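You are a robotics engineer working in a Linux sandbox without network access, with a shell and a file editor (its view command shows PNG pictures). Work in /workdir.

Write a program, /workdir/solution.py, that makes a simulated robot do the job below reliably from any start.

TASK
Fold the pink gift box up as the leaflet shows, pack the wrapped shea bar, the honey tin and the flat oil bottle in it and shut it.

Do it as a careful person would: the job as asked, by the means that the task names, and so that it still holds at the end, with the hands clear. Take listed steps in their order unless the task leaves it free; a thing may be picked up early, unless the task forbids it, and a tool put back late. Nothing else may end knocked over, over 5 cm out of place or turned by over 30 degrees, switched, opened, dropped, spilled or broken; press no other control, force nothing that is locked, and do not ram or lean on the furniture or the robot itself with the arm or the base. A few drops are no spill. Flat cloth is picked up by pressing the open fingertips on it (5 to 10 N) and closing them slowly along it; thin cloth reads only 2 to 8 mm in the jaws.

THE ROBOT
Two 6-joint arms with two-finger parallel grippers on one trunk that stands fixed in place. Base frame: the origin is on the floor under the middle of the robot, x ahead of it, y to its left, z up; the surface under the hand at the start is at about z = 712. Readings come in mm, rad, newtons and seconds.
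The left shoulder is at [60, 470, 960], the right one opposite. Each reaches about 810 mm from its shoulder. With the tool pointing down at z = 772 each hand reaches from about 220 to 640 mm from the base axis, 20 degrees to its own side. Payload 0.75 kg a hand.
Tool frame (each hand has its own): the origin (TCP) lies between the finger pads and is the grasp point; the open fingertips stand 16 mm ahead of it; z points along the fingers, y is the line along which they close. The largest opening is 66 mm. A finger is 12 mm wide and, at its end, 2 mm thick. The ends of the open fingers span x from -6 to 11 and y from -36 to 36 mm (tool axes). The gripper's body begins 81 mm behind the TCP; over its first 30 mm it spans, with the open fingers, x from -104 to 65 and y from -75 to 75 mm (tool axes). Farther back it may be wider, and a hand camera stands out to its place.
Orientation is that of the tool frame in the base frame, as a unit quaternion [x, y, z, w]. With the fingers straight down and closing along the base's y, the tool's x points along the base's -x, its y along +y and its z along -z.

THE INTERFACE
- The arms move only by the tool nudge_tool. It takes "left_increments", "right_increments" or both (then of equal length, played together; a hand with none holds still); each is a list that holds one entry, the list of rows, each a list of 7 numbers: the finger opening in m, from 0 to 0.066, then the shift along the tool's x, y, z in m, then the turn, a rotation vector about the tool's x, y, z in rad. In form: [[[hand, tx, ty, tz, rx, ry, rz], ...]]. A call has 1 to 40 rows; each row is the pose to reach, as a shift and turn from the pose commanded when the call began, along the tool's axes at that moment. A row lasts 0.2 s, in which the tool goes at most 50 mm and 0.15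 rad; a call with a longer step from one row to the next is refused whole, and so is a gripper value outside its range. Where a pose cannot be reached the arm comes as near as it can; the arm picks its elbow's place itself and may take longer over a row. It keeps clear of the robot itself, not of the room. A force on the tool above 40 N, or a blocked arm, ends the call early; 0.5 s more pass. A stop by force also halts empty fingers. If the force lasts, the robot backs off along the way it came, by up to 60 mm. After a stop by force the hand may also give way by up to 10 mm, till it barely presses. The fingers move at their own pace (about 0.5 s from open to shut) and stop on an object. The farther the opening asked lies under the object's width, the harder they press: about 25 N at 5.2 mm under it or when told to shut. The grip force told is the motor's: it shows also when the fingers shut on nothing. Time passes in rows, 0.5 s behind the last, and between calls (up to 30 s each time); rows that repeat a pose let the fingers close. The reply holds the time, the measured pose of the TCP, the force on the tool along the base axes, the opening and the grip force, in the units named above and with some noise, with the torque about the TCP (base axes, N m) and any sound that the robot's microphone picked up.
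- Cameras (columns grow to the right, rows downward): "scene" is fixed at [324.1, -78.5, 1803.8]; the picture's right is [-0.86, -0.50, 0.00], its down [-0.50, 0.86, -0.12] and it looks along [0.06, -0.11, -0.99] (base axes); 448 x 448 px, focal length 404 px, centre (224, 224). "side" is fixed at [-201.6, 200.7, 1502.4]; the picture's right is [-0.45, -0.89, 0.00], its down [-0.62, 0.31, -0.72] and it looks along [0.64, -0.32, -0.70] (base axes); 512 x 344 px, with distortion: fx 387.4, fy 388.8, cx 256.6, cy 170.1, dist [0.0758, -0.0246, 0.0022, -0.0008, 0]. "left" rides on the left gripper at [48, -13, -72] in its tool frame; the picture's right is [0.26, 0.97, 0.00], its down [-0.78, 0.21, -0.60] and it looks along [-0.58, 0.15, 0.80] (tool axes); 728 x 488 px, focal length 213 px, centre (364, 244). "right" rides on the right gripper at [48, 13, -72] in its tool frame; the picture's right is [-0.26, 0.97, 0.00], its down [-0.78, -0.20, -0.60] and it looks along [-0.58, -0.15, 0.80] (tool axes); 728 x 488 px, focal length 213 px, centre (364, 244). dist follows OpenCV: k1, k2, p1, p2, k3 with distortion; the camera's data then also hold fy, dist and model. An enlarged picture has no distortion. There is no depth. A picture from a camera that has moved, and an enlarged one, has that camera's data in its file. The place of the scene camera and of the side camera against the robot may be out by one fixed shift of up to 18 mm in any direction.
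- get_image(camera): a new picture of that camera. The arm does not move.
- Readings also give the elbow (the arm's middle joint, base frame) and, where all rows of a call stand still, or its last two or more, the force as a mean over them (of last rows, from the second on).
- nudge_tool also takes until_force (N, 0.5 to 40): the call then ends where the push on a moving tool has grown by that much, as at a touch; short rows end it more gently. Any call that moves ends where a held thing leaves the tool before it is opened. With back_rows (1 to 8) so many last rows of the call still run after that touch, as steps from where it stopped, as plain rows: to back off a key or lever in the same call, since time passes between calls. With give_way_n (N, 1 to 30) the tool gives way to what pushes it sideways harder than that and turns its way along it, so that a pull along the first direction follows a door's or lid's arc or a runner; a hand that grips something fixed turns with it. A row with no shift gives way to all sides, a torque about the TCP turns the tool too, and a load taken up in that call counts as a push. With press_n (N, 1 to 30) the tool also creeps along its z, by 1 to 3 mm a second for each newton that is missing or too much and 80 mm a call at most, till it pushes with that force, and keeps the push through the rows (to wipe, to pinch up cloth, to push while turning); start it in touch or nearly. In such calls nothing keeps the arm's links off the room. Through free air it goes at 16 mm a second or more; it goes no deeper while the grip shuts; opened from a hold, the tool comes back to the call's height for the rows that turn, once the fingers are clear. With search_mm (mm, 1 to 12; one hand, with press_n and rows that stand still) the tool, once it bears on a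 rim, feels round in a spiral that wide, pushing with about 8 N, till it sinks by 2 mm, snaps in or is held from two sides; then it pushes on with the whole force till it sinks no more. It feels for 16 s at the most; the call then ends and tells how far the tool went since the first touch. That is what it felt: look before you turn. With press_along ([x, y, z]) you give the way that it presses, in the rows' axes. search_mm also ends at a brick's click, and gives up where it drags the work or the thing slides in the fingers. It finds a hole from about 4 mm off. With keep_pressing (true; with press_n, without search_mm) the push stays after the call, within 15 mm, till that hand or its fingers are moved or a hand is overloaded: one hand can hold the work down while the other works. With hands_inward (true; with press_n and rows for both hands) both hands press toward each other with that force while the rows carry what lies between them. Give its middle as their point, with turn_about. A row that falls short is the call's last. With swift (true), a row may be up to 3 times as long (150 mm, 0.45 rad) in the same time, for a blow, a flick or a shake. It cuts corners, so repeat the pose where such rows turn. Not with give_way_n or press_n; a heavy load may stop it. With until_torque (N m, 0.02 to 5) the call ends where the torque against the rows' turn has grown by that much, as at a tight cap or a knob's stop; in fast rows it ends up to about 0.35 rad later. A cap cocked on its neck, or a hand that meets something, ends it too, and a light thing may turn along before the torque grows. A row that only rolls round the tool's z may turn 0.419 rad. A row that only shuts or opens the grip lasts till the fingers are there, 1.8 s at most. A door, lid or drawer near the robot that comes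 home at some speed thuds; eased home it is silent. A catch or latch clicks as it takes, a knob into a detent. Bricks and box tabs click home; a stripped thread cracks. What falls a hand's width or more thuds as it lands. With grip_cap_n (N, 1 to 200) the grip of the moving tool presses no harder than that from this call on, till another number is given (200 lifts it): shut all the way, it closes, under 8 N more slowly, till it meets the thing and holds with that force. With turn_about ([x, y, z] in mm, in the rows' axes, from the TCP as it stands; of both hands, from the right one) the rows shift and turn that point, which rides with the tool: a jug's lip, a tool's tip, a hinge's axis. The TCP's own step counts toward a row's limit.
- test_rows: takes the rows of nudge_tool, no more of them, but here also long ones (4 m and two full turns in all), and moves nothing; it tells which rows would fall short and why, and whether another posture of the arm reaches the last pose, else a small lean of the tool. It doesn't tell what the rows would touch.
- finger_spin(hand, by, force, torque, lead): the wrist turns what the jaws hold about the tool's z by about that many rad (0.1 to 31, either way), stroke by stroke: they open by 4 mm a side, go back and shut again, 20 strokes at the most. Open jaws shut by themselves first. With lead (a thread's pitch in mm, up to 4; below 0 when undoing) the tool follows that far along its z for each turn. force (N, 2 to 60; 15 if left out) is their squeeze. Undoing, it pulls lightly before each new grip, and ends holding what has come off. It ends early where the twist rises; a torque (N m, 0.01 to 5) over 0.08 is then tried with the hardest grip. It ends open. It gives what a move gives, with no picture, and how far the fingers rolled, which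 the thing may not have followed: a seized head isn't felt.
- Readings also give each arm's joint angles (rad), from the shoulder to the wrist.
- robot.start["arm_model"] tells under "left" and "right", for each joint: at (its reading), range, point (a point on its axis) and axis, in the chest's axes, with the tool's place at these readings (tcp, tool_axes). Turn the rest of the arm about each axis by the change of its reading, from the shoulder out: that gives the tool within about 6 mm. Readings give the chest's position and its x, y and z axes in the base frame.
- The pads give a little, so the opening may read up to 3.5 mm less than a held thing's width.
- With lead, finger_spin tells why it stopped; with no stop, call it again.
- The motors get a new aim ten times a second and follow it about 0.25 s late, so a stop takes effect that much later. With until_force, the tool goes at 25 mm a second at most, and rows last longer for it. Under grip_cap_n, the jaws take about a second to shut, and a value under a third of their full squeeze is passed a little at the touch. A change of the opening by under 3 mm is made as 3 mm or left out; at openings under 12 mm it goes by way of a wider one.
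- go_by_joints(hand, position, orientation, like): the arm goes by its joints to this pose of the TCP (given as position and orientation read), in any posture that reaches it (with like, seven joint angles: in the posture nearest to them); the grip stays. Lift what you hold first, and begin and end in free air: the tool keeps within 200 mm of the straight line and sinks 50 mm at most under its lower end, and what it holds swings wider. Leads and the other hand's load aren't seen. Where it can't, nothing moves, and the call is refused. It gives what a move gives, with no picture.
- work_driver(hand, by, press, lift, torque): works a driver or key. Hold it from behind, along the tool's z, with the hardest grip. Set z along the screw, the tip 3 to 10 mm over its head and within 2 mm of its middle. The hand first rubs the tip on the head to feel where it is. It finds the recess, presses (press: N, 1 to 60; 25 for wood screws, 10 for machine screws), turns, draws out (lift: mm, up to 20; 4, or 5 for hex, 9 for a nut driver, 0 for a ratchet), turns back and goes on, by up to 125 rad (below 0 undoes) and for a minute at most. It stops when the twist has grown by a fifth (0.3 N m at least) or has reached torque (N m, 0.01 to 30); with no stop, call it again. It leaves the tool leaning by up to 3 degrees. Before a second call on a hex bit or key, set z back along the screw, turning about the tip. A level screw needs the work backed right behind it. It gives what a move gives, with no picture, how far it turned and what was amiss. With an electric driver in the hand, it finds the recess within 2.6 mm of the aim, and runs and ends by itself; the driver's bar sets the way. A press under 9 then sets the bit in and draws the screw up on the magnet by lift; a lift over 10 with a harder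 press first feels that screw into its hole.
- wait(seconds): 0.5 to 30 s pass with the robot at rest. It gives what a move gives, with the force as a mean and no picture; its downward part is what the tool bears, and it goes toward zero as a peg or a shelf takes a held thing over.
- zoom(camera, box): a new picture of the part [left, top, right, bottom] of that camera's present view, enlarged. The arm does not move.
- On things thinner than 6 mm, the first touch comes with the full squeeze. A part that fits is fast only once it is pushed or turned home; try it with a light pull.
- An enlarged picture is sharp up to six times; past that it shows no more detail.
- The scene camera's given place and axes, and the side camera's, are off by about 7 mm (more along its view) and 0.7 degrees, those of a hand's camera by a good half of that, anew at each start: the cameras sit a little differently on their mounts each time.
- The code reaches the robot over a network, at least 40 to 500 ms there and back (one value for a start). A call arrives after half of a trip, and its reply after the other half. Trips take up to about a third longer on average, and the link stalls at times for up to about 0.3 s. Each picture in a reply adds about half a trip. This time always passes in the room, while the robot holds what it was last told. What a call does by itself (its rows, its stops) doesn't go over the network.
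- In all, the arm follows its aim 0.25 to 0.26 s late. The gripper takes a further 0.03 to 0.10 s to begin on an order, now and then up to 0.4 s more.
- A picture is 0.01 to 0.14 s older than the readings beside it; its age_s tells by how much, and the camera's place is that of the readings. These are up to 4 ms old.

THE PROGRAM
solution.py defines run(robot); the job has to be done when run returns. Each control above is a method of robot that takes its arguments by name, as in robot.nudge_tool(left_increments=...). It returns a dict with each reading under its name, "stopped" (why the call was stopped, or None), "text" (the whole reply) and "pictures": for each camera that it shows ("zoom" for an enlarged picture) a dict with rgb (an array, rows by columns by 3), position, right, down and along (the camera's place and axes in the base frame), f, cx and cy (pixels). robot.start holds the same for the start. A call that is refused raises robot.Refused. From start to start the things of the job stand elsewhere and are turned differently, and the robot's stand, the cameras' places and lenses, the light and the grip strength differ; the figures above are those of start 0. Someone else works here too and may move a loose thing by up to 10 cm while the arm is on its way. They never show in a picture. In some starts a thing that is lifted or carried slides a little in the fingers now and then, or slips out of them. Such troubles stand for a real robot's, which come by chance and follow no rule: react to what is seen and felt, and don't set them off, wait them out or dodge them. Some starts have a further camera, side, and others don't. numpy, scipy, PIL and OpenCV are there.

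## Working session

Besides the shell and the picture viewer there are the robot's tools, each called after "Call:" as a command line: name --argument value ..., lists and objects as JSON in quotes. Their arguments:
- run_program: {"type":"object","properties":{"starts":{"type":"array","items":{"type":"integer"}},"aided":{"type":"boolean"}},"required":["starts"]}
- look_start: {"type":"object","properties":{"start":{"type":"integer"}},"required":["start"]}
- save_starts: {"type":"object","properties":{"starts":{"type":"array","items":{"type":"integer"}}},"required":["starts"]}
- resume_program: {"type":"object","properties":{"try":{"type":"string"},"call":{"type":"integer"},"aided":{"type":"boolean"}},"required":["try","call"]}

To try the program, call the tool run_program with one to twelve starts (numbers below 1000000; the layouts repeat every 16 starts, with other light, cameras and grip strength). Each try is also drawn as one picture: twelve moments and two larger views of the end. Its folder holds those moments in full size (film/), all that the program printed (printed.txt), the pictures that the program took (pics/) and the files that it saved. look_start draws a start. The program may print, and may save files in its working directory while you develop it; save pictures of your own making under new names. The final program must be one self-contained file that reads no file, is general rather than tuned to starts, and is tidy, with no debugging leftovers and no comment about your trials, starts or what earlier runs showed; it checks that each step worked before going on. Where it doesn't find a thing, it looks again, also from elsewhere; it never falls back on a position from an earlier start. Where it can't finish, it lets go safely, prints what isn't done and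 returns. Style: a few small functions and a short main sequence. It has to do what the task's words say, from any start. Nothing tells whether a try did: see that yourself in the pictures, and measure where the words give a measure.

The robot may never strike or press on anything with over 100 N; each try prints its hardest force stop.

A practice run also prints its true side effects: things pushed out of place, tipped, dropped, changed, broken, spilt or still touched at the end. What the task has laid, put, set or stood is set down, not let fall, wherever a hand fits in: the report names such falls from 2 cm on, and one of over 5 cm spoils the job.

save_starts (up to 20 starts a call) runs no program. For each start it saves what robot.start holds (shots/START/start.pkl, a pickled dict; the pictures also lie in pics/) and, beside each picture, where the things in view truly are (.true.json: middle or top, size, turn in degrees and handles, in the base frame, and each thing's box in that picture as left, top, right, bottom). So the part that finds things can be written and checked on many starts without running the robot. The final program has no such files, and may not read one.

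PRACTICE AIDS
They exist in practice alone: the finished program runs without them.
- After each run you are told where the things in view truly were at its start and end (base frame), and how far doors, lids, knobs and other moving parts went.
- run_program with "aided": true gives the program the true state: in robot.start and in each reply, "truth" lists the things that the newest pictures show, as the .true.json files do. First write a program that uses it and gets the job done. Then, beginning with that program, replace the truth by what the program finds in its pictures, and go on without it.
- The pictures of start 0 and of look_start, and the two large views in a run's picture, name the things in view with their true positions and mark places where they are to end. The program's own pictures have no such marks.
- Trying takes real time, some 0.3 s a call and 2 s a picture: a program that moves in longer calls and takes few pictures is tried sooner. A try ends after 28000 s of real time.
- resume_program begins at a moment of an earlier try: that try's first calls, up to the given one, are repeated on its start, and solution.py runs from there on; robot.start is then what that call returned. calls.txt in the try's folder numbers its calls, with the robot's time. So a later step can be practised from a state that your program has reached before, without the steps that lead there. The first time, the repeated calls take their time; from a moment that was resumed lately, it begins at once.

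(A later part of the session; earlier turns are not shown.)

Call:
run_program --starts '[116,117,118,119,120,121,122,123]' --aided true

```text
start 116: the program ran to its end; ended at 2413 s after 983 calls; force stops 0; side effects: none; picture: runs/103_start116/film.png
truly, at the start (base frame, mm): pink gift box middle [397.0, -73.0, 713.0], turned -144.0 degrees; wrapped shea bar middle [581.0, 112.0, 722.0], turned -85.0 degrees; pink gift box inside top [398.0, -74.0, 715.0], turned -144.0 degrees; honey tin middle [249.0, 153.0, 722.0], turned -113.0 degrees; flat oil bottle middle [379.0, 171.0, 721.0], turned 109.0 degrees; pink gift box right side middle [308.0, -139.0, 713.0], turned to 0.0 degrees (shut 90.0, open 0.0); pink gift box right back ear middle [364.0, -215.0, 713.0], turned to 0.0 degrees (shut 90.0, open 0.0); pink gift box right front ear middle [250.0, -60.0, 713.0], turned to -0.0 degrees (shut 90.0, open 0.0); blue dish middle [346.0, 320.0, 719.0], turned 0.0 degrees; pink gift box back wall middle [454.0, -150.0, 713.0], turned to -0.0 degrees (shut 90.0, open 0.0); pink gift box front wall middle [340.0, 4.0, 713.0], turned to -0.0 degrees (shut 90.0, open 0.0); pink gift box left front ear middle [428.0, 71.0, 713.0], turned to -0.0 degrees (shut 90.0, open 0.0); pink gift box wall top middle [324.0, 26.0, 713.0], turned to -0.0 degrees (shut 90.0, open 0.0); pink gift box inner wall middle [308.0, 48.0, 713.0], turned to 0.0 degrees (shut 90.0, open 0.0); pink gift box right lid wing middle [429.0, -285.0, 713.0], turned to 0.0 degrees (shut 90.0, open 0.0); pink gift box lid middle [507.0, -223.0, 713.0], turned to -0.0 degrees (shut 90.0, open 0.0)
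truly, at the end (base frame, mm): pink gift box middle [370.0, -15.0, 713.0], turned 179.0 degrees; wrapped shea bar middle [331.0, -47.0, 725.0], turned -91.0 degrees; pink gift box inside top [370.0, -17.0, 715.0], turned 179.0 degrees; honey tin middle [367.0, 17.0, 725.0], turned -20.0 degrees; flat oil bottle middle [411.0, -42.0, 724.0], turned -1.0 degrees; beeswax candle middle [246.0, 435.0, 732.0], turned 0.0 degrees; red candle cup middle [246.0, 515.0, 727.0], turned 0.0 degrees; white bowl middle [406.0, 450.0, 744.0], turned 0.0 degrees; blue dish middle [346.0, 320.0, 719.0], turned 0.0 degrees; copper spoon middle [246.0, 658.0, 720.0], turned 90.0 degrees; warmer base middle [396.0, 640.0, 722.0], turned -90.0 degrees; leaflet middle [573.0, -557.0, 845.0], turned -165.0 degrees; pink gift box right back ear middle [308.0, -82.0, 738.0], turned to 89.4 degrees (shut 90.0, open 0.0); pink gift box back wall middle [368.0, -88.0, 738.0], turned to 87.3 degrees (shut 90.0, open 0.0); pink gift box wall top middle [372.0, 53.0, 762.0], turned to 85.9 degrees (shut 90.0, open 0.0); pink gift box right front ear middle [314.0, 55.0, 738.0], turned to 89.6 degrees (shut 90.0, open 0.0)
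truly, parts that move: pink gift box right side turns from 90 (shut) to 0 (open) degrees: 0 at the start, 0 to 144.3 on the way, 89.2 at the end; pink gift box right back ear turns from 90 (shut) to 0 (open) degrees: 0 at the start, -21.8 to 152.8 on the way, 89.4 at the end; pink gift box right front ear turns from 90 (shut) to 0 (open) degrees: -0 at the start, -21.9 to 153.7 on the way, 89.6 at the end; pink gift box back wall turns from 90 (shut) to 0 (open) degrees: -0 at the start, -2.6 to 90.6 on the way, 87.3 at the end; pink gift box front wall turns from 90 (shut) to 0 (open) degrees: -0 at the start, -0.2 to 90.7 on the way, 89.4 at the end; pink gift box left front ear turns from 90 (shut) to 0 (open) degrees: -0 at the start, -19.7 to 152.5 on the way, 89.6 at the end; pink gift box wall top turns from 90 (shut) to 0 (open) degrees: -0 at the start, -0.3 to 89.4 on the way, 85.9 at the end; pink gift box inner wall turns from 90 (shut) to 0 (open) degrees: 0 at the start, 0 to 125.4 on the way, 93.2 at the end

start 117: the program ran to its end; ended at 2297 s after 975 calls; force stops 0; side effects: none; picture: runs/103_start117/film.png
truly, at the start (base frame, mm): pink gift box middle [469.0, -172.0, 713.0], turned -174.0 degrees; wrapped shea bar middle [427.0, 109.0, 722.0], turned 54.0 degrees; pink gift box inside top [469.0, -173.0, 715.0], turned -174.0 degrees; honey tin middle [339.0, 54.0, 722.0], turned -173.0 degrees; flat oil bottle middle [513.0, 140.0, 721.0], turned 146.0 degrees; pink gift box right front ear middle [349.0, -87.0, 713.0], turned to -0.0 degrees (shut 90.0, open 0.0); pink gift box right side middle [359.0, -183.0, 713.0], turned to 0.0 degrees (shut 90.0, open 0.0); pink gift box front wall middle [459.0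, -77.0, 713.0], turned to -0.0 degrees (shut 90.0, open 0.0); pink gift box wall top middle [456.0, -49.0, 713.0], turned to -0.0 degrees (shut 90.0, open 0.0); pink gift box right back ear middle [369.0, -278.0, 713.0], turned to 0.0 degrees (shut 90.0, open 0.0); pink gift box inner wall middle [453.0, -23.0, 713.0], turned to 0.0 degrees (shut 90.0, open 0.0); blue dish middle [346.0, 270.0, 719.0], turned 0.0 degrees; pink gift box back wall middle [479.0, -267.0, 713.0], turned to -0.0 degrees (shut 90.0, open 0.0); pink gift box left front ear middle [569.0, -63.0, 713.0], turned to -0.0 degrees (shut 90.0, open 0.0); pink gift box right lid wing middle [389.0, -371.0, 713.0], turned to 0.0 degrees (shut 90.0, open 0.0); pink gift box left side middle [579.0, -160.0, 713.0], turned to 0.0 degrees (shut 90.0, open 0.0)
truly, at the end (base frame, mm): pink gift box middle [381.0, -16.0, 713.0], turned 177.0 degrees; wrapped shea bar middle [339.0, -40.0, 725.0], turned 89.0 degrees; pink gift box inside top [381.0, -17.0, 715.0], turned 177.0 degrees; honey tin middle [379.0, 15.0, 725.0], turned -168.0 degrees; flat oil bottle middle [422.0, -41.0, 724.0], turned 177.0 degrees; beeswax candle middle [246.0, 385.0, 732.0], turned 0.0 degrees; red candle cup middle [246.0, 465.0, 727.0], turned 0.0 degrees; white bowl middle [406.0, 400.0, 744.0], turned 0.0 degrees; blue dish middle [346.0, 270.0, 719.0], turned 0.0 degrees; copper spoon middle [246.0, 608.0, 720.0], turned 90.0 degrees; warmer base middle [396.0, 590.0, 722.0], turned -90.0 degrees; leaflet middle [547.0, -614.0, 845.0], turned -171.0 degrees; pink gift box right back ear middle [319.0, -81.0, 738.0], turned to 89.4 degrees (shut 90.0, open 0.0); pink gift box back wall middle [378.0, -88.0, 738.0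], turned to 87.3 degrees (shut 90.0, open 0.0); pink gift box right front ear middle [327.0, 55.0, 738.0], turned to 89.6 degrees (shut 90.0, open 0.0); pink gift box wall top middle [384.0, 53.0, 762.0], turned to 86.5 degrees (shut 90.0, open 0.0)
truly, parts that move: pink gift box right front ear turns from 90 (shut) to 0 (open) degrees: -0 at the start, -26.8 to 153.5 on the way, 89.6 at the end; pink gift box right side turns from 90 (shut) to 0 (open) degrees: 0 at the start, 0 to 145.9 on the way, 89.3 at the end; pink gift box front wall turns from 90 (shut) to 0 (open) degrees: -0 at the start, -0.2 to 90.7 on the way, 89.4 at the end; pink gift box wall top turns from 90 (shut) to 0 (open) degrees: -0 at the start, -0.3 to 90 on the way, 86.5 at the end; pink gift box right back ear turns from 90 (shut) to 0 (open) degrees: 0 at the start, -26.8 to 151.7 on the way, 89.4 at the end; pink gift box inner wall turns from 90 (shut) to 0 (open) degrees: 0 at the start, 0 to 125.2 on the way, 92.6 at the end; pink gift box back wall turns from 90 (shut) to 0 (open) degrees: -0 at the start, -3.7 to 90.6 on the way, 87.3 at the end; pink gift box left front ear turns from 90 (shut) to 0 (open) degrees: -0 at the start, -11 to 152.4 on the way, 89.6 at the end

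start 118: the program ran to its end; ended at 2584 s after 960 calls; force stops 0; side effects: none; picture: runs/103_start118/film.png
truly, at the start (base frame, mm): pink gift box middle [352.0, -36.0, 713.0], turned 141.0 degrees; wrapped shea bar middle [418.0, 197.0, 722.0], turned -70.0 degrees; pink gift box inside top [351.0, -37.0, 715.0], turned 141.0 degrees; honey tin middle [323.0, 207.0, 722.0], turned 21.0 degrees; flat oil bottle middle [604.0, 98.0, 721.0], turned 26.0 degrees; pink gift box left side middle [439.0, -105.0, 713.0], turned to -0.0 degrees (shut 90.0, open 0.0); pink gift box left back ear middle [379.0, -179.0, 713.0], turned to 0.0 degrees (shut 90.0, open 0.0); pink gift box back wall middle [292.0, -111.0, 713.0], turned to -0.0 degrees (shut 90.0, open 0.0); pink gift box left front ear middle [499.0, -29.0, 713.0], turned to -0.0 degrees (shut 90.0, open 0.0); pink gift box left lid wing middle [312.0, -246.0, 713.0], turned to 0.0 degrees (shut 90.0, open 0.0); pink gift box front wall middle [412.0, 39.0, 713.0], turned to -0.0 degrees (shut 90.0, open 0.0); pink gift box lid middle [236.0, -181.0, 713.0], turned to -0.0 degrees (shut 90.0, open 0.0); pink gift box right front ear middle [327.0, 109.0, 713.0], turned to -0.0 degrees (shut 90.0, open 0.0); pink gift box wall top middle [429.0, 60.0, 713.0], turned to -0.0 degrees (shut 90.0, open 0.0); blue dish middle [396.0, 320.0, 719.0], turned 0.0 degrees; pink gift box inner wall middle [446.0, 81.0, 713.0], turned to -0.0 degrees (shut 90.0, open 0.0)
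truly, at the end (base frame, mm): pink gift box middle [383.0, -10.0, 713.0], turned 178.0 degrees; wrapped shea bar middle [340.0, -37.0, 725.0], turned 89.0 degrees; pink gift box inside top [383.0, -11.0, 715.0], turned 178.0 degrees; honey tin middle [379.0, 18.0, 725.0], turned 72.0 degrees; flat oil bottle middle [423.0, -37.0, 724.0], turned -3.0 degrees; beeswax candle middle [296.0, 435.0, 732.0], turned 0.0 degrees; red candle cup middle [296.0, 515.0, 727.0], turned 0.0 degrees; blue dish middle [396.0, 320.0, 719.0], turned 0.0 degrees; white bowl middle [456.0, 450.0, 744.0], turned 0.0 degrees; leaflet middle [527.0, -548.0, 845.0], turned -164.0 degrees; copper spoon middle [296.0, 658.0, 720.0], turned 90.0 degrees; warmer base middle [446.0, 640.0, 722.0], turned -90.0 degrees; pink gift box right back ear middle [320.0, -76.0, 738.0], turned to 89.4 degrees (shut 90.0, open 0.0); pink gift box back wall middle [380.0, -82.0, 738.0], turned to 87.3 degrees (shut 90.0, open 0.0); pink gift box right front ear middle [328.0, 61.0, 738.0], turned to 89.6 degrees (shut 90.0, open 0.0); pink gift box wall top middle [385.0, 59.0, 762.0], turned to 84.7 degrees (shut 90.0, open 0.0)
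truly, parts that move: pink gift box left side turns from 90 (shut) to 0 (open) degrees: -0 at the start, -0 to 141.1 on the way, 89.4 at the end; pink gift box left back ear turns from 90 (shut) to 0 (open) degrees: 0 at the start, -13.7 to 149.8 on the way, 89.4 at the end; pink gift box back wall turns from 90 (shut) to 0 (open) degrees: -0 at the start, -4.3 to 90.5 on the way, 87.3 at the end; pink gift box left front ear turns from 90 (shut) to 0 (open) degrees: -0 at the start, -13.7 to 151 on the way, 89.6 at the end; pink gift box left lid wing turns from 90 (shut) to 0 (open) degrees: 0 at the start, 0 to 160.6 on the way, 90.2 at the end; pink gift box front wall turns from 90 (shut) to 0 (open) degrees: -0 at the start, -0.6 to 90.6 on the way, 89.4 at the end; pink gift box lid turns from 90 (shut) to 0 (open) degrees: -0 at the start, -0.1 to 92.4 on the way, 92.4 at the end; pink gift box right front ear turns from 90 (shut) to 0 (open) degrees: -0 at the start, -24.6 to 153.9 on the way, 89.6 at the end

start 119: the program ran to its end; ended at 2369 s after 954 calls; force stops 0; side effects: none; picture: runs/103_start119/film.png
truly, at the start (base frame, mm): pink gift box middle [376.0, -154.0, 713.0], turned 150.0 degrees; wrapped shea bar middle [459.0, 73.0, 722.0], turned -83.0 degrees; pink gift box inside top [376.0, -156.0, 715.0], turned 150.0 degrees; honey tin middle [310.0, 98.0, 722.0], turned -124.0 degrees; flat oil bottle middle [548.0, 136.0, 721.0], turned 79.0 degrees; blue dish middle [346.0, 220.0, 719.0], turned 0.0 degrees; pink gift box back wall middle [328.0, -237.0, 713.0], turned to -0.0 degrees (shut 90.0, open 0.0); pink gift box right front ear middle [330.0, -15.0, 713.0], turned to -0.0 degrees (shut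 90.0, open 0.0); pink gift box left back ear middle [424.0, -292.0, 713.0], turned to 0.0 degrees (shut 90.0, open 0.0); beeswax candle middle [246.0, 335.0, 732.0], turned 0.0 degrees; pink gift box lid middle [283.0, -315.0, 713.0], turned to -0.0 degrees (shut 90.0, open 0.0); white bowl middle [406.0, 350.0, 744.0], turned 0.0 degrees; pink gift box right back ear middle [233.0, -181.0, 713.0], turned to 0.0 degrees (shut 90.0, open 0.0); pink gift box left side middle [472.0, -210.0, 713.0], turned to 0.0 degrees (shut 90.0, open 0.0); pink gift box right side middle [281.0, -99.0, 713.0], turned to 0.0 degrees (shut 90.0, open 0.0); pink gift box left lid wing middle [368.0, -368.0, 713.0], turned to 0.0 degrees (shut 90.0, open 0.0)
truly, at the end (base frame, mm): pink gift box middle [378.0, -11.0, 713.0], turned 175.0 degrees; wrapped shea bar middle [334.0, -37.0, 725.0], turned -94.0 degrees; pink gift box inside top [378.0, -13.0, 715.0], turned 175.0 degrees; honey tin middle [377.0, 15.0, 725.0], turned -63.0 degrees; flat oil bottle middle [418.0, -39.0, 724.0], turned -7.0 degrees; beeswax candle middle [246.0, 335.0, 732.0], turned 0.0 degrees; red candle cup middle [246.0, 415.0, 727.0], turned 0.0 degrees; white bowl middle [406.0, 350.0, 744.0], turned 0.0 degrees; copper spoon middle [246.0, 558.0, 720.0], turned 90.0 degrees; warmer base middle [396.0, 540.0, 722.0], turned -90.0 degrees; blue dish middle [346.0, 220.0, 719.0], turned 0.0 degrees; leaflet middle [422.0, -653.0, 845.0], turned -169.0 degrees; pink gift box right back ear middle [313.0, -75.0, 738.0], turned to 89.5 degrees (shut 90.0, open 0.0); pink gift box back wall middle [372.0, -83.0, 738.0], turned to 88.9 degrees (shut 90.0, open 0.0); pink gift box right front ear middle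 [327.0, 62.0, 738.0], turned to 89.6 degrees (shut 90.0, open 0.0); pink gift box wall top middle [384.0, 57.0, 762.0], turned to 86.9 degrees (shut 90.0, open 0.0)
truly, parts that move: pink gift box back wall turns from 90 (shut) to 0 (open) degrees: -0 at the start, -3.1 to 90.6 on the way, 88.9 at the end; pink gift box right front ear turns from 90 (shut) to 0 (open) degrees: -0 at the start, -25.4 to 154.3 on the way, 89.6 at the end; pink gift box left back ear turns from 90 (shut) to 0 (open) degrees: 0 at the start, -15.4 to 150.5 on the way, 89.5 at the end; pink gift box lid turns from 90 (shut) to 0 (open) degrees: -0 at the start, -2 to 92.3 on the way, 92.3 at the end; pink gift box right back ear turns from 90 (shut) to 0 (open) degrees: 0 at the start, -25.3 to 152.4 on the way, 89.5 at the end; pink gift box left side turns from 90 (shut) to 0 (open) degrees: 0 at the start, 0 to 141.8 on the way, 89.3 at the end; pink gift box right side turns from 90 (shut) to 0 (open) degrees: 0 at the start, 0 to 145.4 on the way, 89.3 at the end; pink gift box left lid wing turns from 90 (shut) to 0 (open) degrees: 0 at the start, 0 to 163 on the way, 90.1 at the end

start 120: the program ran to its end; ended at 2551 s after 977 calls; force stops 0; side effects: none; picture: runs/103_start120/film.png
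truly, at the start (base frame, mm): pink gift box middle [322.0, -179.0, 713.0], turned -87.0 degrees; wrapped shea bar middle [472.0, 17.0, 722.0], turned 130.0 degrees; pink gift box inside top [324.0, -179.0, 715.0], turned -87.0 degrees; honey tin middle [606.0, 204.0, 722.0], turned 92.0 degrees; flat oil bottle middle [327.0, 31.0, 721.0], turned 132.0 degrees; pink gift box left back ear middle [412.0, -64.0, 713.0], turned to 0.0 degrees (shut 90.0, open 0.0); pink gift box left side middle [317.0, -69.0, 713.0], turned to 0.0 degrees (shut 90.0, open 0.0); pink gift box left lid wing middle [506.0, -70.0, 713.0], turned to 0.0 degrees (shut 90.0, open 0.0); blue dish middle [346.0, 270.0, 719.0], turned 0.0 degrees; pink gift box front wall middle [226.0, -184.0, 713.0], turned to -0.0 degrees (shut 90.0, open 0.0); pink gift box left front ear middle [219.0, -73.0, 713.0], turned to -0.0 degrees (shut 90.0, open 0.0); pink gift box back wall middle [418.0, -175.0, 713.0], turned to -0.0 degrees (shut 90.0, open 0.0); pink gift box wall top middle [199.0, -185.0, 713.0], turned to -0.0 degrees (shut 90.0, open 0.0); pink gift box right side middle [327.0, -290.0, 713.0], turned to 0.0 degrees (shut 90.0, open 0.0); pink gift box inner wall middle [172.0, -186.0, 713.0], turned to 0.0 degrees (shut 90.0, open 0.0); pink gift box lid middle [508.0, -170.0, 713.0], turned to 0.0 degrees (shut 90.0, open 0.0)
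truly, at the end (base frame, mm): pink gift box middle [369.0, -14.0, 713.0], turned 174.0 degrees; wrapped shea bar middle [326.0, -40.0, 725.0], turned -95.0 degrees; pink gift box inside top [369.0, -16.0, 715.0], turned 174.0 degrees; honey tin middle [373.0, 7.0, 725.0], turned -178.0 degrees; flat oil bottle middle [412.0, -41.0, 724.0], turned 174.0 degrees; beeswax candle middle [246.0, 385.0, 732.0], turned 0.0 degrees; red candle cup middle [246.0, 465.0, 727.0], turned 0.0 degrees; white bowl middle [406.0, 400.0, 744.0], turned 0.0 degrees; blue dish middle [346.0, 270.0, 719.0], turned 0.0 degrees; leaflet middle [504.0, -530.0, 845.0], turned -162.0 degrees; copper spoon middle [246.0, 608.0, 720.0], turned 90.0 degrees; pink gift box right back ear middle [303.0, -76.0, 738.0], turned to 89.4 degrees (shut 90.0, open 0.0); pink gift box back wall middle [362.0, -86.0, 738.0], turned to 87.4 degrees (shut 90.0, open 0.0); pink gift box right front ear middle [319.0, 60.0, 738.0], turned to 89.6 degrees (shut 90.0, open 0.0); pink gift box wall top middle [376.0, 54.0, 762.0], turned to 84.9 degrees (shut 90.0, open 0.0)
truly, parts that move: pink gift box left back ear turns from 90 (shut) to 0 (open) degrees: 0 at the start, -17.7 to 152 on the way, 89.4 at the end; pink gift box left side turns from 90 (shut) to 0 (open) degrees: 0 at the start, 0 to 144.2 on the way, 89.3 at the end; pink gift box left lid wing turns from 90 (shut) to 0 (open) degrees: 0 at the start, 0 to 161.9 on the way, 89.9 at the end; pink gift box front wall turns from 90 (shut) to 0 (open) degrees: -0 at the start, -0.2 to 90.6 on the way, 89.4 at the end; pink gift box left front ear turns from 90 (shut) to 0 (open) degrees: -0 at the start, -17.3 to 152.2 on the way, 89.6 at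 the end; pink gift box back wall turns from 90 (shut) to 0 (open) degrees: -0 at the start, -4.8 to 90.6 on the way, 87.4 at the end; pink gift box wall top turns from 90 (shut) to 0 (open) degrees: -0 at the start, -1.1 to 88.5 on the way, 84.9 at the end; pink gift box right side turns from 90 (shut) to 0 (open) degrees: 0 at the start, 0 to 145.2 on the way, 89.3 at the end

start 121: the program ran to its end; ended at 2313 s after 913 calls; force stops 0; side effects: none; picture: runs/103_start121/film.png
truly, at the start (base frame, mm): pink gift box middle [328.0, -71.0, 713.0], turned 154.0 degrees; wrapped shea bar middle [330.0, 143.0, 722.0], turned -8.0 degrees; pink gift box inside top [327.0, -72.0, 715.0], turned 154.0 degrees; honey tin middle [547.0, -70.0, 722.0], turned -81.0 degrees; flat oil bottle middle [590.0, 99.0, 721.0], turned -30.0 degrees; pink gift box left back ear middle [386.0, -205.0, 713.0], turned to 0.0 degrees (shut 90.0, open 0.0); pink gift box inner wall middle [393.0, 64.0, 713.0], turned to 0.0 degrees (shut 90.0, open 0.0); blue dish middle [346.0, 220.0, 719.0], turned 0.0 degrees; pink gift box wall top middle [382.0, 40.0, 713.0], turned to -0.0 degrees (shut 90.0, open 0.0); pink gift box left lid wing middle [336.0, -285.0, 713.0], turned to 0.0 degrees (shut 90.0, open 0.0); pink gift box back wall middle [286.0, -157.0, 713.0], turned to -0.0 degrees (shut 90.0, open 0.0); pink gift box front wall middle [370.0, 15.0, 713.0], turned to -0.0 degrees (shut 90.0, open 0.0); pink gift box left side middle [428.0, -119.0, 713.0], turned to 0.0 degrees (shut 90.0, open 0.0); pink gift box lid middle [247.0, -239.0, 713.0], turned to 0.0 degrees (shut 90.0, open 0.0); pink gift box right front ear middle [271.0,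 65.0, 713.0], turned to -0.0 degrees (shut 90.0, open 0.0); pink gift box left front ear middle [470.0, -31.0, 713.0], turned to -0.0 degrees (shut 90.0, open 0.0)
truly, at the end (base frame, mm): pink gift box middle [376.0, -11.0, 713.0], turned 178.0 degrees; wrapped shea bar middle [334.0, -33.0, 725.0], turned 91.0 degrees; pink gift box inside top [376.0, -12.0, 715.0], turned 178.0 degrees; honey tin middle [376.0, 14.0, 725.0], turned -33.0 degrees; flat oil bottle middle [417.0, -39.0, 724.0], turned -3.0 degrees; beeswax candle middle [246.0, 335.0, 732.0], turned 0.0 degrees; red candle cup middle [246.0, 415.0, 727.0], turned 0.0 degrees; white bowl middle [406.0, 350.0, 744.0], turned 0.0 degrees; copper spoon middle [246.0, 558.0, 720.0], turned 90.0 degrees; warmer base middle [396.0, 540.0, 722.0], turned -90.0 degrees; blue dish middle [346.0, 220.0, 719.0], turned 0.0 degrees; pink gift box right back ear middle [314.0, -76.0, 738.0], turned to 89.5 degrees (shut 90.0, open 0.0); pink gift box back wall middle [373.0, -82.0, 738.0], turned to 89.3 degrees (shut 90.0, open 0.0); pink gift box right front ear middle [321.0, 60.0, 738.0], turned to 89.6 degrees (shut 90.0, open 0.0); pink gift box wall top middle [379.0, 58.0, 762.0], turned to 85.6 degrees (shut 90.0, open 0.0); leaflet middle [563.0, -649.0, 845.0], turned -166.0 degrees
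truly, parts that move: pink gift box left back ear turns from 90 (shut) to 0 (open) degrees: 0 at the start, -12.2 to 150.2 on the way, 89.5 at the end; pink gift box inner wall turns from 90 (shut) to 0 (open) degrees: 0 at the start, 0 to 128 on the way, 93.5 at the end; pink gift box wall top turns from 90 (shut) to 0 (open) degrees: -0 at the start, -0.3 to 88.7 on the way, 85.6 at the end; pink gift box left lid wing turns from 90 (shut) to 0 (open) degrees: 0 at the start, 0 to 160 on the way, 88.5 at the end; pink gift box back wall turns from 90 (shut) to 0 (open) degrees: -0 at the start, -4 to 90.6 on the way, 89.3 at the end; pink gift box front wall turns from 90 (shut) to 0 (open) degrees: -0 at the start, -0.3 to 90.5 on the way, 89.4 at the end; pink gift box left side turns from 90 (shut) to 0 (open) degrees: 0 at the start, 0 to 142 on the way, 89.3 at the end; pink gift box lid turns from 90 (shut) to 0 (open) degrees: 0 at the start, -2 to 92.1 on the way, 92.1 at the end

start 122: the program ran to its end; ended at 2279 s after 974 calls; force stops 1, the hardest at 40 N; side effects: none; picture: runs/103_start122/film.png
truly, at the start (base frame, mm): pink gift box middle [428.0, -141.0, 713.0], turned -144.0 degrees; wrapped shea bar middle [380.0, 120.0, 722.0], turned -75.0 degrees; pink gift box inside top [429.0, -142.0, 715.0], turned -144.0 degrees; honey tin middle [233.0, 59.0, 722.0], turned 44.0 degrees; flat oil bottle middle [577.0, 61.0, 721.0], turned 98.0 degrees; blue dish middle [346.0, 220.0, 719.0], turned 0.0 degrees; pink gift box right side middle [339.0, -206.0, 713.0], turned to 0.0 degrees (shut 90.0, open 0.0); pink gift box back wall middle [484.0, -219.0, 713.0], turned to -0.0 degrees (shut 90.0, open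 0.0); pink gift box right back ear middle [395.0, -283.0, 713.0], turned to 0.0 degrees (shut 90.0, open 0.0); pink gift box front wall middle [372.0, -63.0, 713.0], turned to -0.0 degrees (shut 90.0, open 0.0); white bowl middle [406.0, 350.0, 744.0], turned 0.0 degrees; pink gift box right front ear middle [282.0, -127.0, 713.0], turned to -0.0 degrees (shut 90.0, open 0.0); pink gift box left front ear middle [461.0, 3.0, 713.0], turned to -0.0 degrees (shut 90.0, open 0.0); pink gift box inner wall middle [340.0, -19.0, 713.0], turned to 0.0 degrees (shut 90.0, open 0.0); pink gift box lid middle [537.0, -292.0, 713.0], turned to 0.0 degrees (shut 90.0, open 0.0); pink gift box right lid wing middle [458.0, -353.0, 713.0], turned to 0.0 degrees (shut 90.0, open 0.0)
truly, at the end (base frame, mm): pink gift box middle [376.0, -14.0, 713.0], turned 177.0 degrees; wrapped shea bar middle [334.0, -35.0, 725.0], turned -91.0 degrees; pink gift box inside top [376.0, -15.0, 715.0], turned 177.0 degrees; honey tin middle [374.0, 18.0, 725.0], turned 145.0 degrees; flat oil bottle middle [418.0, -38.0, 724.0], turned -3.0 degrees; beeswax candle middle [246.0, 335.0, 732.0], turned 0.0 degrees; red candle cup middle [246.0, 415.0, 727.0], turned 0.0 degrees; white bowl middle [406.0, 350.0, 744.0], turned 0.0 degrees; copper spoon middle [246.0, 558.0, 720.0], turned 90.0 degrees; warmer base middle [396.0, 540.0, 722.0], turned -90.0 degrees; blue dish middle [346.0, 220.0, 719.0], turned 0.0 degrees; pink gift box right back ear middle [313.0, -79.0, 738.0], turned to 89.4 degrees (shut 90.0, open 0.0); leaflet middle [532.0, -649.0, 845.0], turned -158.0 degrees; pink gift box back wall middle [373.0, -86.0, 738.0], turned to 87.3 degrees (shut 90.0, open 0.0); pink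 gift box right front ear middle [322.0, 58.0, 738.0], turned to 89.6 degrees (shut 90.0, open 0.0); pink gift box wall top middle [380.0, 55.0, 762.0], turned to 86.6 degrees (shut 90.0, open 0.0)
truly, parts that move: pink gift box right side turns from 90 (shut) to 0 (open) degrees: 0 at the start, 0 to 142.5 on the way, 89.2 at the end; pink gift box back wall turns from 90 (shut) to 0 (open) degrees: -0 at the start, -3.5 to 90.6 on the way, 87.3 at the end; pink gift box right back ear turns from 90 (shut) to 0 (open) degrees: 0 at the start, -17.7 to 150.3 on the way, 89.4 at the end; pink gift box front wall turns from 90 (shut) to 0 (open) degrees: -0 at the start, -0.2 to 90.5 on the way, 89.4 at the end; pink gift box right front ear turns from 90 (shut) to 0 (open) degrees: -0 at the start, -17.8 to 155.5 on the way, 89.6 at the end; pink gift box left front ear turns from 90 (shut) to 0 (open) degrees: -0 at the start, -14.1 to 153.6 on the way, 89.6 at the end; pink gift box inner wall turns from 90 (shut) to 0 (open) degrees: 0 at the start, 0 to 125.9 on the way, 92.5 at the end; pink gift box lid turns from 90 (shut) to 0 (open) degrees: 0 at the start, -2 to 92.2 on the way, 92.2 at the end

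start 123: the program ran to its end; ended at 2557 s after 994 calls; force stops 0; side effects: none; picture: runs/103_start123/film.png
truly, at the start (base frame, mm): pink gift box middle [337.0, -211.0, 713.0], turned -33.0 degrees; wrapped shea bar middle [250.0, 22.0, 722.0], turned 174.0 degrees; pink gift box inside top [338.0, -210.0, 715.0], turned -33.0 degrees; honey tin middle [364.0, 112.0, 722.0], turned 56.0 degrees; flat oil bottle middle [506.0, 66.0, 721.0], turned 43.0 degrees; pink gift box back wall middle [389.0, -131.0, 713.0], turned to -0.0 degrees (shut 90.0, open 0.0); pink gift box right back ear middle [482.0, -191.0, 713.0], turned to 0.0 degrees (shut 90.0, open 0.0); pink gift box right side middle [430.0, -271.0, 713.0], turned to 0.0 degrees (shut 90.0, open 0.0); pink gift box left back ear middle [296.0, -71.0, 713.0], turned to 0.0 degrees (shut 90.0, open 0.0); pink gift box left side middle [244.0, -151.0, 713.0], turned to 0.0 degrees (shut 90.0, open 0.0); pink gift box lid middle [438.0, -55.0, 713.0], turned to 0.0 degrees (shut 90.0, open 0.0); pink gift box front wall middle [285.0, -291.0, 713.0], turned to -0.0 degrees (shut 90.0, open 0.0); pink gift box right lid wing middle [524.0, -107.0, 713.0], turned to 0.0 degrees (shut 90.0, open 0.0); pink gift box wall top middle [270.0, -314.0, 713.0], turned to -0.0 degrees (shut 90.0, open 0.0); pink gift box right front ear middle [377.0, -353.0, 713.0], turned to -0.0 degrees (shut 90.0, open 0.0); pink gift box left lid wing middle [356.0, 2.0, 713.0], turned to 0.0 degrees (shut 90.0, open 0.0)
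truly, at the end (base frame, mm): pink gift box middle [386.0, -17.0, 713.0], turned 175.0 degrees; wrapped shea bar middle [342.0, -40.0, 725.0], turned -93.0 degrees; pink gift box inside top [385.0, -19.0, 715.0], turned 175.0 degrees; honey tin middle [385.0, 11.0, 725.0], turned 171.0 degrees; flat oil bottle middle [425.0, -43.0, 724.0], turned -5.0 degrees; beeswax candle middle [246.0, 335.0, 732.0], turned 0.0 degrees; red candle cup middle [246.0, 415.0, 727.0], turned 0.0 degrees; white bowl middle [406.0, 350.0, 744.0], turned 0.0 degrees; copper spoon middle [246.0, 558.0, 720.0], turned 90.0 degrees; warmer base middle [396.0, 540.0, 722.0], turned -90.0 degrees; blue dish middle [346.0, 220.0, 719.0], turned 0.0 degrees; leaflet middle [528.0, -619.0, 845.0], turned 180.0 degrees; pink gift box right back ear middle [321.0, -81.0, 738.0], turned to 89.4 degrees (shut 90.0, open 0.0); pink gift box back wall middle [380.0, -89.0, 738.0], turned to 87.9 degrees (shut 90.0, open 0.0); pink gift box right front ear middle [333.0, 56.0, 738.0], turned to 89.6 degrees (shut 90.0, open 0.0); pink gift box wall top middle [391.0, 51.0, 762.0], turned to 86.3 degrees (shut 90.0, open 0.0)
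truly, parts that move: pink gift box back wall turns from 90 (shut) to 0 (open) degrees: -0 at the start, -3.2 to 90.6 on the way, 87.9 at the end; pink gift box right back ear turns from 90 (shut) to 0 (open) degrees: 0 at the start, -24.8 to 149.5 on the way, 89.4 at the end; pink gift box right side turns from 90 (shut) to 0 (open) degrees: 0 at the start, 0 to 145.2 on the way, 89.2 at the end; pink gift box left back ear turns from 90 (shut) to 0 (open) degrees: 0 at the start, -16.4 to 151.7 on the way, 89.4 at the end; pink gift box left side turns from 90 (shut) to 0 (open) degrees: 0 at the start, 0 to 142 on the way, 89.2 at the end; pink gift box lid turns from 90 (shut) to 0 (open) degrees: 0 at the start, -1.4 to 92.5 on the way, 92.5 at the end; pink gift box front wall turns from 90 (shut) to 0 (open) degrees: -0 at the start, -0.3 to 90.5 on the way, 89.4 at the end; pink gift box right lid wing turns from 90 (shut) to 0 (open) degrees: 0 at the start, 0 to 159.8 on the way, 88.9 at the end
```

```bash
cd /workdir; for s in 116 117 118 119 120 121 122 123; do echo "--- $s"; grep -E "===== (6|7|8|9|10|end)|rouble|FAIL|stop|pinch_and_lead right  30|look right BW" runs/103_start$s/log.txt | cut -c1-190 | sed -e 's/LS=89 RS=89 LFE=90 RFE=90//' ; done
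```

```text
--- 116
===== 6 raise_back call 542 1308s real 1043s (379 -11 714 y-180 t0)  LBE=86 RBE=86 FW=89 WT=88 IW=92
548 1328s look right BW LID (383 -11 y180) err [4.2 0.3] 0.4 BW=-0/0 LID=0/-0
580 1421s look right BW LID (380 -14 y179) err [ 4.5 -0.4] 0.4 BW=40/40 LID=-1/0
===== 7 crease_lid call 584 1421s real 1106s (376 -14 713 y179 t0)  LBE=86 RBE=86 FW=89 WT=88 IW=92 BW=40 FLAP=3
590 1474s look right BW LID (379 -15 y179) err [ 4.  -1.1] 0.3 BW=4/3 LID=-2/-0
===== 8 restore_back call 823 1975s real 1491s (375 -14 713 y179 t0)  LBE=86 RBE=86 FW=89 WT=86 IW=93 BW=4 LID=-1 FLAP=73 LW=90 RW=91
823 1983s look right BW (379 -15 y179) err [ 4.2 -1.6] -0.5 BW=5/4
827 2004s pinch_and_lead right  30 20 
835 2032s look right BW (379 -15 y178) err [ 4.6 -1.2] -0.8 BW=15/13
841 2051s pinch_and_lead right  30 20 
849 2078s look right BW (379 -14 y178) err [ 4.8 -0.9] -0.8 BW=18/16
867 2119s look right BW LID (378 -13 y178) err [3.8 0.3] -0.5 BW=40/42 LID=4/1
===== 9 pack call 872 2119s real 1592s (375 -14 713 y179 t0)  LBE=86 RBE=86 FW=89 WT=86 IW=93 BW=42 LID=1 FLAP=72 LW=90 RW=89
===== 10 shut_lid call 930 2266s real 1666s (370 -12 713 y179 t0)  LBE=86 RBE=86 FW=89 WT=86 IW=93 BW=41 FLAP=72 LW=90 RW=89
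930 2276s look right BW LID (373 -12 y179) err [ 3.9 -0.5] -0.3 BW=41/41 LID=1/0
977 2401s look right BW LID (374 -16 y179) err [ 4.4 -1.2] -0.3 BW=89/87 LID=90/92 RBE=83/89
===== end call 983 2413s real 1737s (370 -15 713 y179 t0)  LBE=89 RBE=89 FW=89 WT=86 IW=93 BW=87 LID=92 FLAP=87 LW=89 RW=89
--- 117
===== 6 raise_back call 535 1190s real 1017s (384 -15 714 y-179 t0)  LBE=85 RBE=85 FW=89 WT=88 IW=91
541 1210s look right BW LID (384 -14 y180) err [-0.3  1.2] -0.5 BW=-0/0 LID=1/-0
573 1306s look right BW LID (382 -15 y180) err [ 0.4 -0.4] -0.4 BW=40/39 LID=0/1
===== 7 crease_lid call 578 1306s real 1085s (382 -15 713 y180 t0)  LBE=85 RBE=85 FW=89 WT=88 IW=91 BW=39 LID=1 FLAP=3
583 1342s look right BW LID (382 -14 y179) err [0.9 0.8] -0.9 BW=4/3 LID=-1/-0
===== 8 restore_back call 774 1736s real 1370s (381 -15 713 y179 t0)  LBE=85 RBE=85 FW=89 WT=87 IW=92 BW=3 LID=-1 FLAP=76 LW=87 RW=89
774 1744s look right BW (381 -15 y179) err [ 0.4 -0.3] -0.2 BW=4/3
778 1764s pinch_and_lead right  30 20 
786 1792s look right BW (382 -15 y179) err [ 0.3 -0.5] -0.3 BW=15/13
792 1810s pinch_and_lead right  30 20 
800 1838s look right BW (382 -15 y179) err [ 0.9 -0. ] -0.3 BW=15/14
806 1857s pinch_and_lead right  30 20 
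Trouble raising the back wall again the lid does not stay up
828 1920s look right BW (383 -14 y179) err [ 1.2 -0.9] -0.4 BW=22/20
845 1960s look right BW LID (381 -13 y179) err [0.5 0.2] -0.4 BW=43/42 LID=-1/1
===== 9 pack call 850 1960s real 1519s (381 -14 713 y179 t0)  LBE=85 RBE=85 FW=89 WT=87 IW=92 BW=42 LID=1 FLAP=76 LW=87 RW=89
Trouble packing the gifts the honey tin is no longer where it was
===== 10 shut_lid call 922 2155s real 1621s (381 -13 713 y178 t0)  LBE=85 RBE=85 FW=89 WT=87 IW=92 BW=41 FLAP=76 LW=87 RW=89
922 2164s look right BW LID (381 -12 y178) err [0.7 0.4] -0.5 BW=41/41 LID=0/0
969 2286s look right BW LID (382 -16 y178) err [ 1.2 -0. ] 0.5 BW=89/87 LID=90/93 RBE=82/89
===== end call 975 2297s real 1698s (381 -16 713 y177 t0)  LBE=89 RBE=89 FW=89 WT=86 IW=93 BW=87 LID=93 FLAP=87 LW=88 RW=89
--- 118
===== 6 raise_back call 548 1429s real 1077s (386 -10 714 y-180 t0)  LBE=85 RBE=85 FW=89 WT=86 IW=93 LID=6
554 1452s look right BW LID (384 -10 y180) err [-1.1 -0.3] 0.2 BW=-0/0 LID=6/5
586 1555s look right BW LID (381 -10 y179) err [-1.5 -0.4] -0.1 BW=38/37 LID=5/5
===== 7 crease_lid call 590 1555s real 1147s (383 -10 713 y179 t0)  LBE=86 RBE=85 FW=89 WT=86 IW=93 BW=37 LID=5 FLAP=3
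596 1611s look right BW LID (381 -10 y179) err [-1.3 -0.4] -0.0 BW=4/4 LID=3/4
===== 8 restore_back call 786 2073s real 1501s (382 -10 713 y178 t0)  LBE=85 RBE=85 FW=89 WT=85 IW=94 BW=3 LID=3 FLAP=79 LW=90 RW=91
786 2083s look right BW (380 -9 y177) err [-1.4  0. ] -0.5 BW=4/3
790 2107s pinch_and_lead right  30 20 
798 2136s look right BW (381 -11 y177) err [-1. -1.] -0.7 BW=17/14
816 2182s look right BW LID (379 -10 y178) err [-2.2 -0.9] -0.4 BW=44/44 LID=7/8
===== 9 pack call 821 2182s real 1575s (382 -10 713 y178 t0)  LBE=86 RBE=85 FW=89 WT=85 IW=94 BW=44 LID=8 FLAP=79 LW=90 RW=90
Trouble packing the gifts the wrapped shea bar is no longer where it was
===== 10 shut_lid call 909 2441s real 1700s (382 -11 713 y177 t0)  LBE=86 RBE=85 FW=89 WT=85 IW=94 BW=43 LID=8 FLAP=79 LW=90 RW=90
909 2453s look right BW LID (380 -11 y177) err [-1.6 -0.6] 0.3 BW=44/43 LID=6/8
954 2572s look right BW LID (380 -10 y178) err [-2.1 -0.8] -0.3 BW=89/87 LID=89/92 RBE=83/89
===== end call 960 2584s real 1760s (383 -10 713 y178 t0)  LBE=89 RBE=89 FW=89 WT=85 IW=94 BW=87 LID=92 FLAP=87 LW=90 RW=90
--- 119
===== 6 raise_back call 541 1297s real 1053s (381 -12 714 y178 t0)  LBE=85 RBE=86 FW=89 WT=89 IW=90
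547 1318s look right BW LID (382 -7 y179) err [1.6 5.5] 0.8 BW=-1/0 LID=1/-0
579 1405s look right BW LID (379 -7 y178) err [2.9 5.4] 0.8 BW=39/40 LID=1/0
===== 7 crease_lid call 583 1405s real 1118s (377 -13 713 y177 t0)  LBE=86 RBE=86 FW=89 WT=88 IW=91 BW=40 FLAP=3
589 1459s look right BW LID (379 -7 y178) err [2.1 5.3] 0.7 BW=3/3 LID=-1/-0
===== 8 restore_back call 791 1899s real 1472s (376 -13 713 y176 t0)  LBE=85 RBE=86 FW=89 WT=87 IW=92 BW=4 LID=-1 FLAP=78 LW=90 RW=88
791 1922s look right BW (377 -6 y177) err [1.5 6.7] 0.9 BW=4/4
797 1942s pinch_and_lead right  30 20 
805 1967s look right BW (377 -7 y177) err [1.8 5.5] 0.7 BW=15/14
811 1987s pinch_and_lead right  30 20 
819 2012s look right BW (377 -7 y177) err [2.  5.7] 0.7 BW=20/18
837 2055s look right BW LID (378 -7 y177) err [2.3 4.7] 0.7 BW=41/43 LID=3/1
===== 9 pack call 842 2055s real 1580s (376 -12 713 y176 t0)  LBE=86 RBE=86 FW=89 WT=87 IW=92 BW=43 LID=1 FLAP=78 LW=90 RW=88
===== 10 shut_lid call 902 2212s real 1660s (378 -13 713 y175 t0)  LBE=86 RBE=86 FW=89 WT=87 IW=92 BW=42 FLAP=78 LW=90 RW=88
902 2223s look right BW LID (379 -8 y176) err [1.7 4.3] 0.8 BW=42/42 LID=-0/0
947 2359s look right BW LID (379 -6 y176) err [1.3 4.8] 1.0 BW=89/89 LID=90/92 RW=81/88
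===== end call 954 2369s real 1735s (378 -11 713 y175 t0)  LBE=90 RBE=90 FW=89 WT=87 IW=92 BW=89 LID=92 FLAP=88 LW=90 RW=88
--- 120
===== 6 raise_back call 534 1338s real 1051s (380 -16 714 y180 t0)  LBE=86 RBE=86 FW=89 WT=87 IW=92
540 1360s look right BW LID (382 -10 y180) err [2.4 5.9] 0.2 BW=-1/0 LID=1/-0
572 1456s look right BW LID (379 -10 y179) err [3.  6.6] 0.4 BW=38/39 LID=2/0
===== 7 crease_lid call 576 1456s real 1115s (377 -17 713 y179 t0)  LBE=86 RBE=86 FW=89 WT=86 IW=93 BW=39 FLAP=2
582 1511s look right BW LID (379 -10 y179) err [2.6 6.6] 0.1 BW=3/3 LID=-1/-0
===== 8 restore_back call 785 1960s real 1445s (374 -16 713 y177 t0)  LBE=86 RBE=86 FW=89 WT=86 IW=94 BW=3 LID=-2 FLAP=73 LW=90 RW=91
785 1988s look right BW (377 -10 y177) err [3.3 5.4] 0.1 BW=4/3
791 2008s pinch_and_lead right  30 20 
799 2035s look right BW (377 -10 y177) err [3.2 5.3] 0.0 BW=15/13
805 2056s pinch_and_lead right  30 20 
813 2083s look right BW (377 -10 y177) err [3.5 5.5] 0.1 BW=17/15
819 2104s pinch_and_lead right  30 20 
Trouble raising the back wall again the lid does not stay up
841 2170s look right BW (378 -10 y177) err [3.1 6.4] -0.1 BW=21/20
858 2214s look right BW LID (377 -10 y177) err [3.9 6.1] -0.2 BW=43/43 LID=-1/1
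===== 9 pack call 863 2214s real 1602s (374 -17 713 y177 t0)  LBE=86 RBE=86 FW=89 WT=85 IW=94 BW=43 LID=1 FLAP=73 LW=90 RW=90
===== 10 shut_lid call 923 2375s real 1684s (370 -10 713 y176 t0)  LBE=86 RBE=86 FW=89 WT=85 IW=94 BW=41 FLAP=73 LW=90 RW=90
923 2385s look right BW LID (373 -3 y176) err [3.1 6.5] -0.1 BW=39/41 LID=4/0
969 2539s look right BW LID (372 -7 y174) err [3.5 6.1] 0.5 BW=89/87 LID=89/93 RBE=82/89
===== end call 977 2550s real 1761s (369 -14 713 y174 t0)  LBE=89 RBE=89 FW=89 WT=85 IW=94 BW=87 LID=93 FLAP=86 LW=90 RW=90
--- 121
===== 6 raise_back call 506 1240s real 1054s (381 -8 714 y-179 t0)  LBE=85 RBE=84 FW=89 WT=87 IW=92
512 1273s look right BW LID (383 -10 y181) err [ 1.6 -1.5] -0.1 BW=-1/0 LID=1/-0
561 1415s look right BW LID (381 -10 y180) err [ 2.5 -1.9] 0.1 BW=39/40 LID=1/0
===== 7 crease_lid call 565 1415s real 1151s (379 -9 713 y-180 t0)  LBE=86 RBE=85 FW=89 WT=87 IW=92 BW=40 FLAP=3
571 1470s look right BW LID (381 -11 y180) err [ 2.8 -2.5] 0.1 BW=2/3 LID=1/-0
===== 8 restore_back call 744 1845s real 1460s (376 -10 713 y178 t0)  LBE=85 RBE=84 FW=89 WT=86 IW=93 BW=3 LID=-1 FLAP=76 LW=89 RW=91
744 1854s look right BW (378 -11 y178) err [ 3.  -1.8] -0.4 BW=4/3
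748 1876s pinch_and_lead right  30 20 
756 1884s look right BW (379 -11 y178) err [ 2.7 -3. ] -0.5 BW=15/13
760 1906s pinch_and_lead right  30 20 
768 1914s look right BW (380 -11 y177) err [ 3.  -2.7] -0.6 BW=18/17
784 1956s look right BW LID (379 -10 y177) err [ 2.3 -1.7] -0.6 BW=41/43 LID=2/0
===== 9 pack call 789 1956s real 1544s (377 -9 713 y178 t0)  LBE=86 RBE=85 FW=89 WT=86 IW=93 BW=43 FLAP=76 LW=89 RW=90
===== 10 shut_lid call 861 2159s real 1646s (375 -10 713 y177 t0)  LBE=86 RBE=85 FW=89 WT=86 IW=93 BW=42 FLAP=76 LW=88 RW=90
861 2170s look right BW LID (377 -11 y177) err [ 2.7 -2. ] -0.2 BW=42/42 LID=-1/0
908 2302s look right BW LID (378 -13 y177) err [ 2.3 -2.4] -0.7 BW=89/89 LID=90/92 RBE=82/90
===== end call 913 2313s real 1725s (376 -11 713 y178 t0)  LBE=90 RBE=90 FW=89 WT=86 IW=94 BW=89 LID=92 FLAP=88 LW=88 RW=90
--- 122
Trouble making room for the blank the wrapped shea bar is not in the fingers
107 stroke right RS 9 RAISED Stopped('stopped in row 2 (right hand): the force on the tool passed its limit at 40 N (the readings are from after the  (388 -106 713 y-144 t0) RS=20
Trouble bringing the blank within reach stopped in row 2 (right hand): the force on the tool passed its limit at 40 N (the readings are from
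===== 6 raise_back call 564 1283s real 1081s (380 -10 714 y180 t0)  LBE=86 RBE=84 FW=89 WT=88 IW=91
570 1302s look right BW LID (382 -10 y180) err [ 2.4 -0.2] -0.3 BW=-0/0 LID=1/-0
602 1391s look right BW LID (380 -11 y179) err [ 3.5 -0.4] -0.1 BW=40/40 LID=-0/0
===== 7 crease_lid call 606 1391s real 1143s (377 -11 713 y179 t0)  LBE=86 RBE=85 FW=89 WT=88 IW=91 BW=40 FLAP=3
612 1443s look right BW LID (379 -11 y179) err [ 2.7 -0.2] -0.2 BW=3/3 LID=0/-0
===== 8 restore_back call 802 1825s real 1454s (375 -11 713 y178 t0)  LBE=86 RBE=84 FW=89 WT=87 IW=92 BW=3 LID=-1 FLAP=76 LW=90 RW=90
802 1832s look right BW (379 -12 y178) err [ 3.3 -1. ] -0.2 BW=5/3
806 1852s pinch_and_lead right  30 20 
814 1860s look right BW (379 -11 y178) err [ 3.8 -0.7] -0.1 BW=16/14
818 1881s pinch_and_lead right  30 20 
826 1907s look right BW (380 -12 y178) err [ 4.5 -1.1] -0.4 BW=18/16
844 1947s look right BW LID (379 -10 y178) err [ 3.1 -0.7] -0.3 BW=41/42 LID=3/0
===== 9 pack call 849 1947s real 1546s (376 -10 713 y178 t0)  LBE=86 RBE=85 FW=89 WT=87 IW=92 BW=42 FLAP=76 LW=90 RW=89
===== 10 shut_lid call 921 2138s real 1645s (377 -11 713 y178 t0)  LBE=86 RBE=85 FW=89 WT=87 IW=92 BW=42 FLAP=76 LW=90 RW=89
921 2147s look right BW LID (380 -11 y178) err [ 3.2 -0.7] -0.0 BW=41/42 LID=-0/0
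968 2268s look right BW LID (379 -14 y177) err [ 3.2 -0.9] 0.1 BW=89/87 LID=90/92 RBE=80/89
===== end call 974 2279s real 1719s (376 -14 713 y177 t0)  LBE=89 RBE=89 FW=89 WT=87 IW=92 BW=87 LID=92 FLAP=87 LW=89 RW=89
--- 123
===== 6 raise_back call 545 1333s real 1096s (390 -14 713 y-180 t0)  LBE=86 RBE=85 FW=89 WT=88 IW=91
551 1366s look right BW LID (385 -12 y181) err [-4.4  2.2] 0.6 BW=-0/0 LID=1/-0
630 1598s look right BW LID (381 -13 y179) err [-5.6  1.1] 0.2 BW=40/41 LID=1/1
===== 7 crease_lid call 635 1598s real 1258s (387 -15 713 y179 t0)  LBE=86 RBE=86 FW=89 WT=88 IW=92 BW=41 LID=1 FLAP=3
640 1644s look right BW LID (382 -13 y179) err [-4.8  1.9] 0.1 BW=3/3 LID=1/-0
===== 8 restore_back call 829 2054s real 1593s (385 -15 713 y177 t0)  LBE=86 RBE=85 FW=89 WT=87 IW=92 BW=3 LID=-1 FLAP=76 LW=91 RW=89
829 2081s look right BW (380 -15 y177) err [-4.8 -0. ] -0.1 BW=4/4
835 2102s pinch_and_lead right  30 20 
843 2130s look right BW (380 -14 y177) err [-4.7  0.2] 0.1 BW=14/13
849 2150s pinch_and_lead right  30 20 
857 2178s look right BW (380 -14 y177) err [-4.2 -0.3] 0.2 BW=17/16
875 2221s look right BW LID (381 -12 y177) err [-3.8  1.4] -0.1 BW=42/43 LID=2/1
===== 9 pack call 880 2221s real 1707s (385 -14 713 y177 t0)  LBE=86 RBE=86 FW=89 WT=86 IW=93 BW=43 LID=1 FLAP=76 LW=91 RW=89
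===== 10 shut_lid call 939 2377s real 1776s (385 -15 713 y176 t0)  LBE=86 RBE=85 FW=89 WT=86 IW=93 BW=42 LID=1 FLAP=76 LW=91 RW=89
939 2387s look right BW LID (381 -13 y176) err [-3.7  1.6] 0.2 BW=42/42 LID=-0/1
986 2545s look right BW LID (381 -15 y176) err [-4.8  1.1] 1.0 BW=89/88 LID=90/92 RBE=81/89 RW=82/89
===== end call 994 2557s real 1854s (386 -17 713 y175 t0)  LBE=89 RBE=89 FW=89 WT=86 IW=93 BW=88 LID=92 FLAP=87 LW=90 RW=89
```

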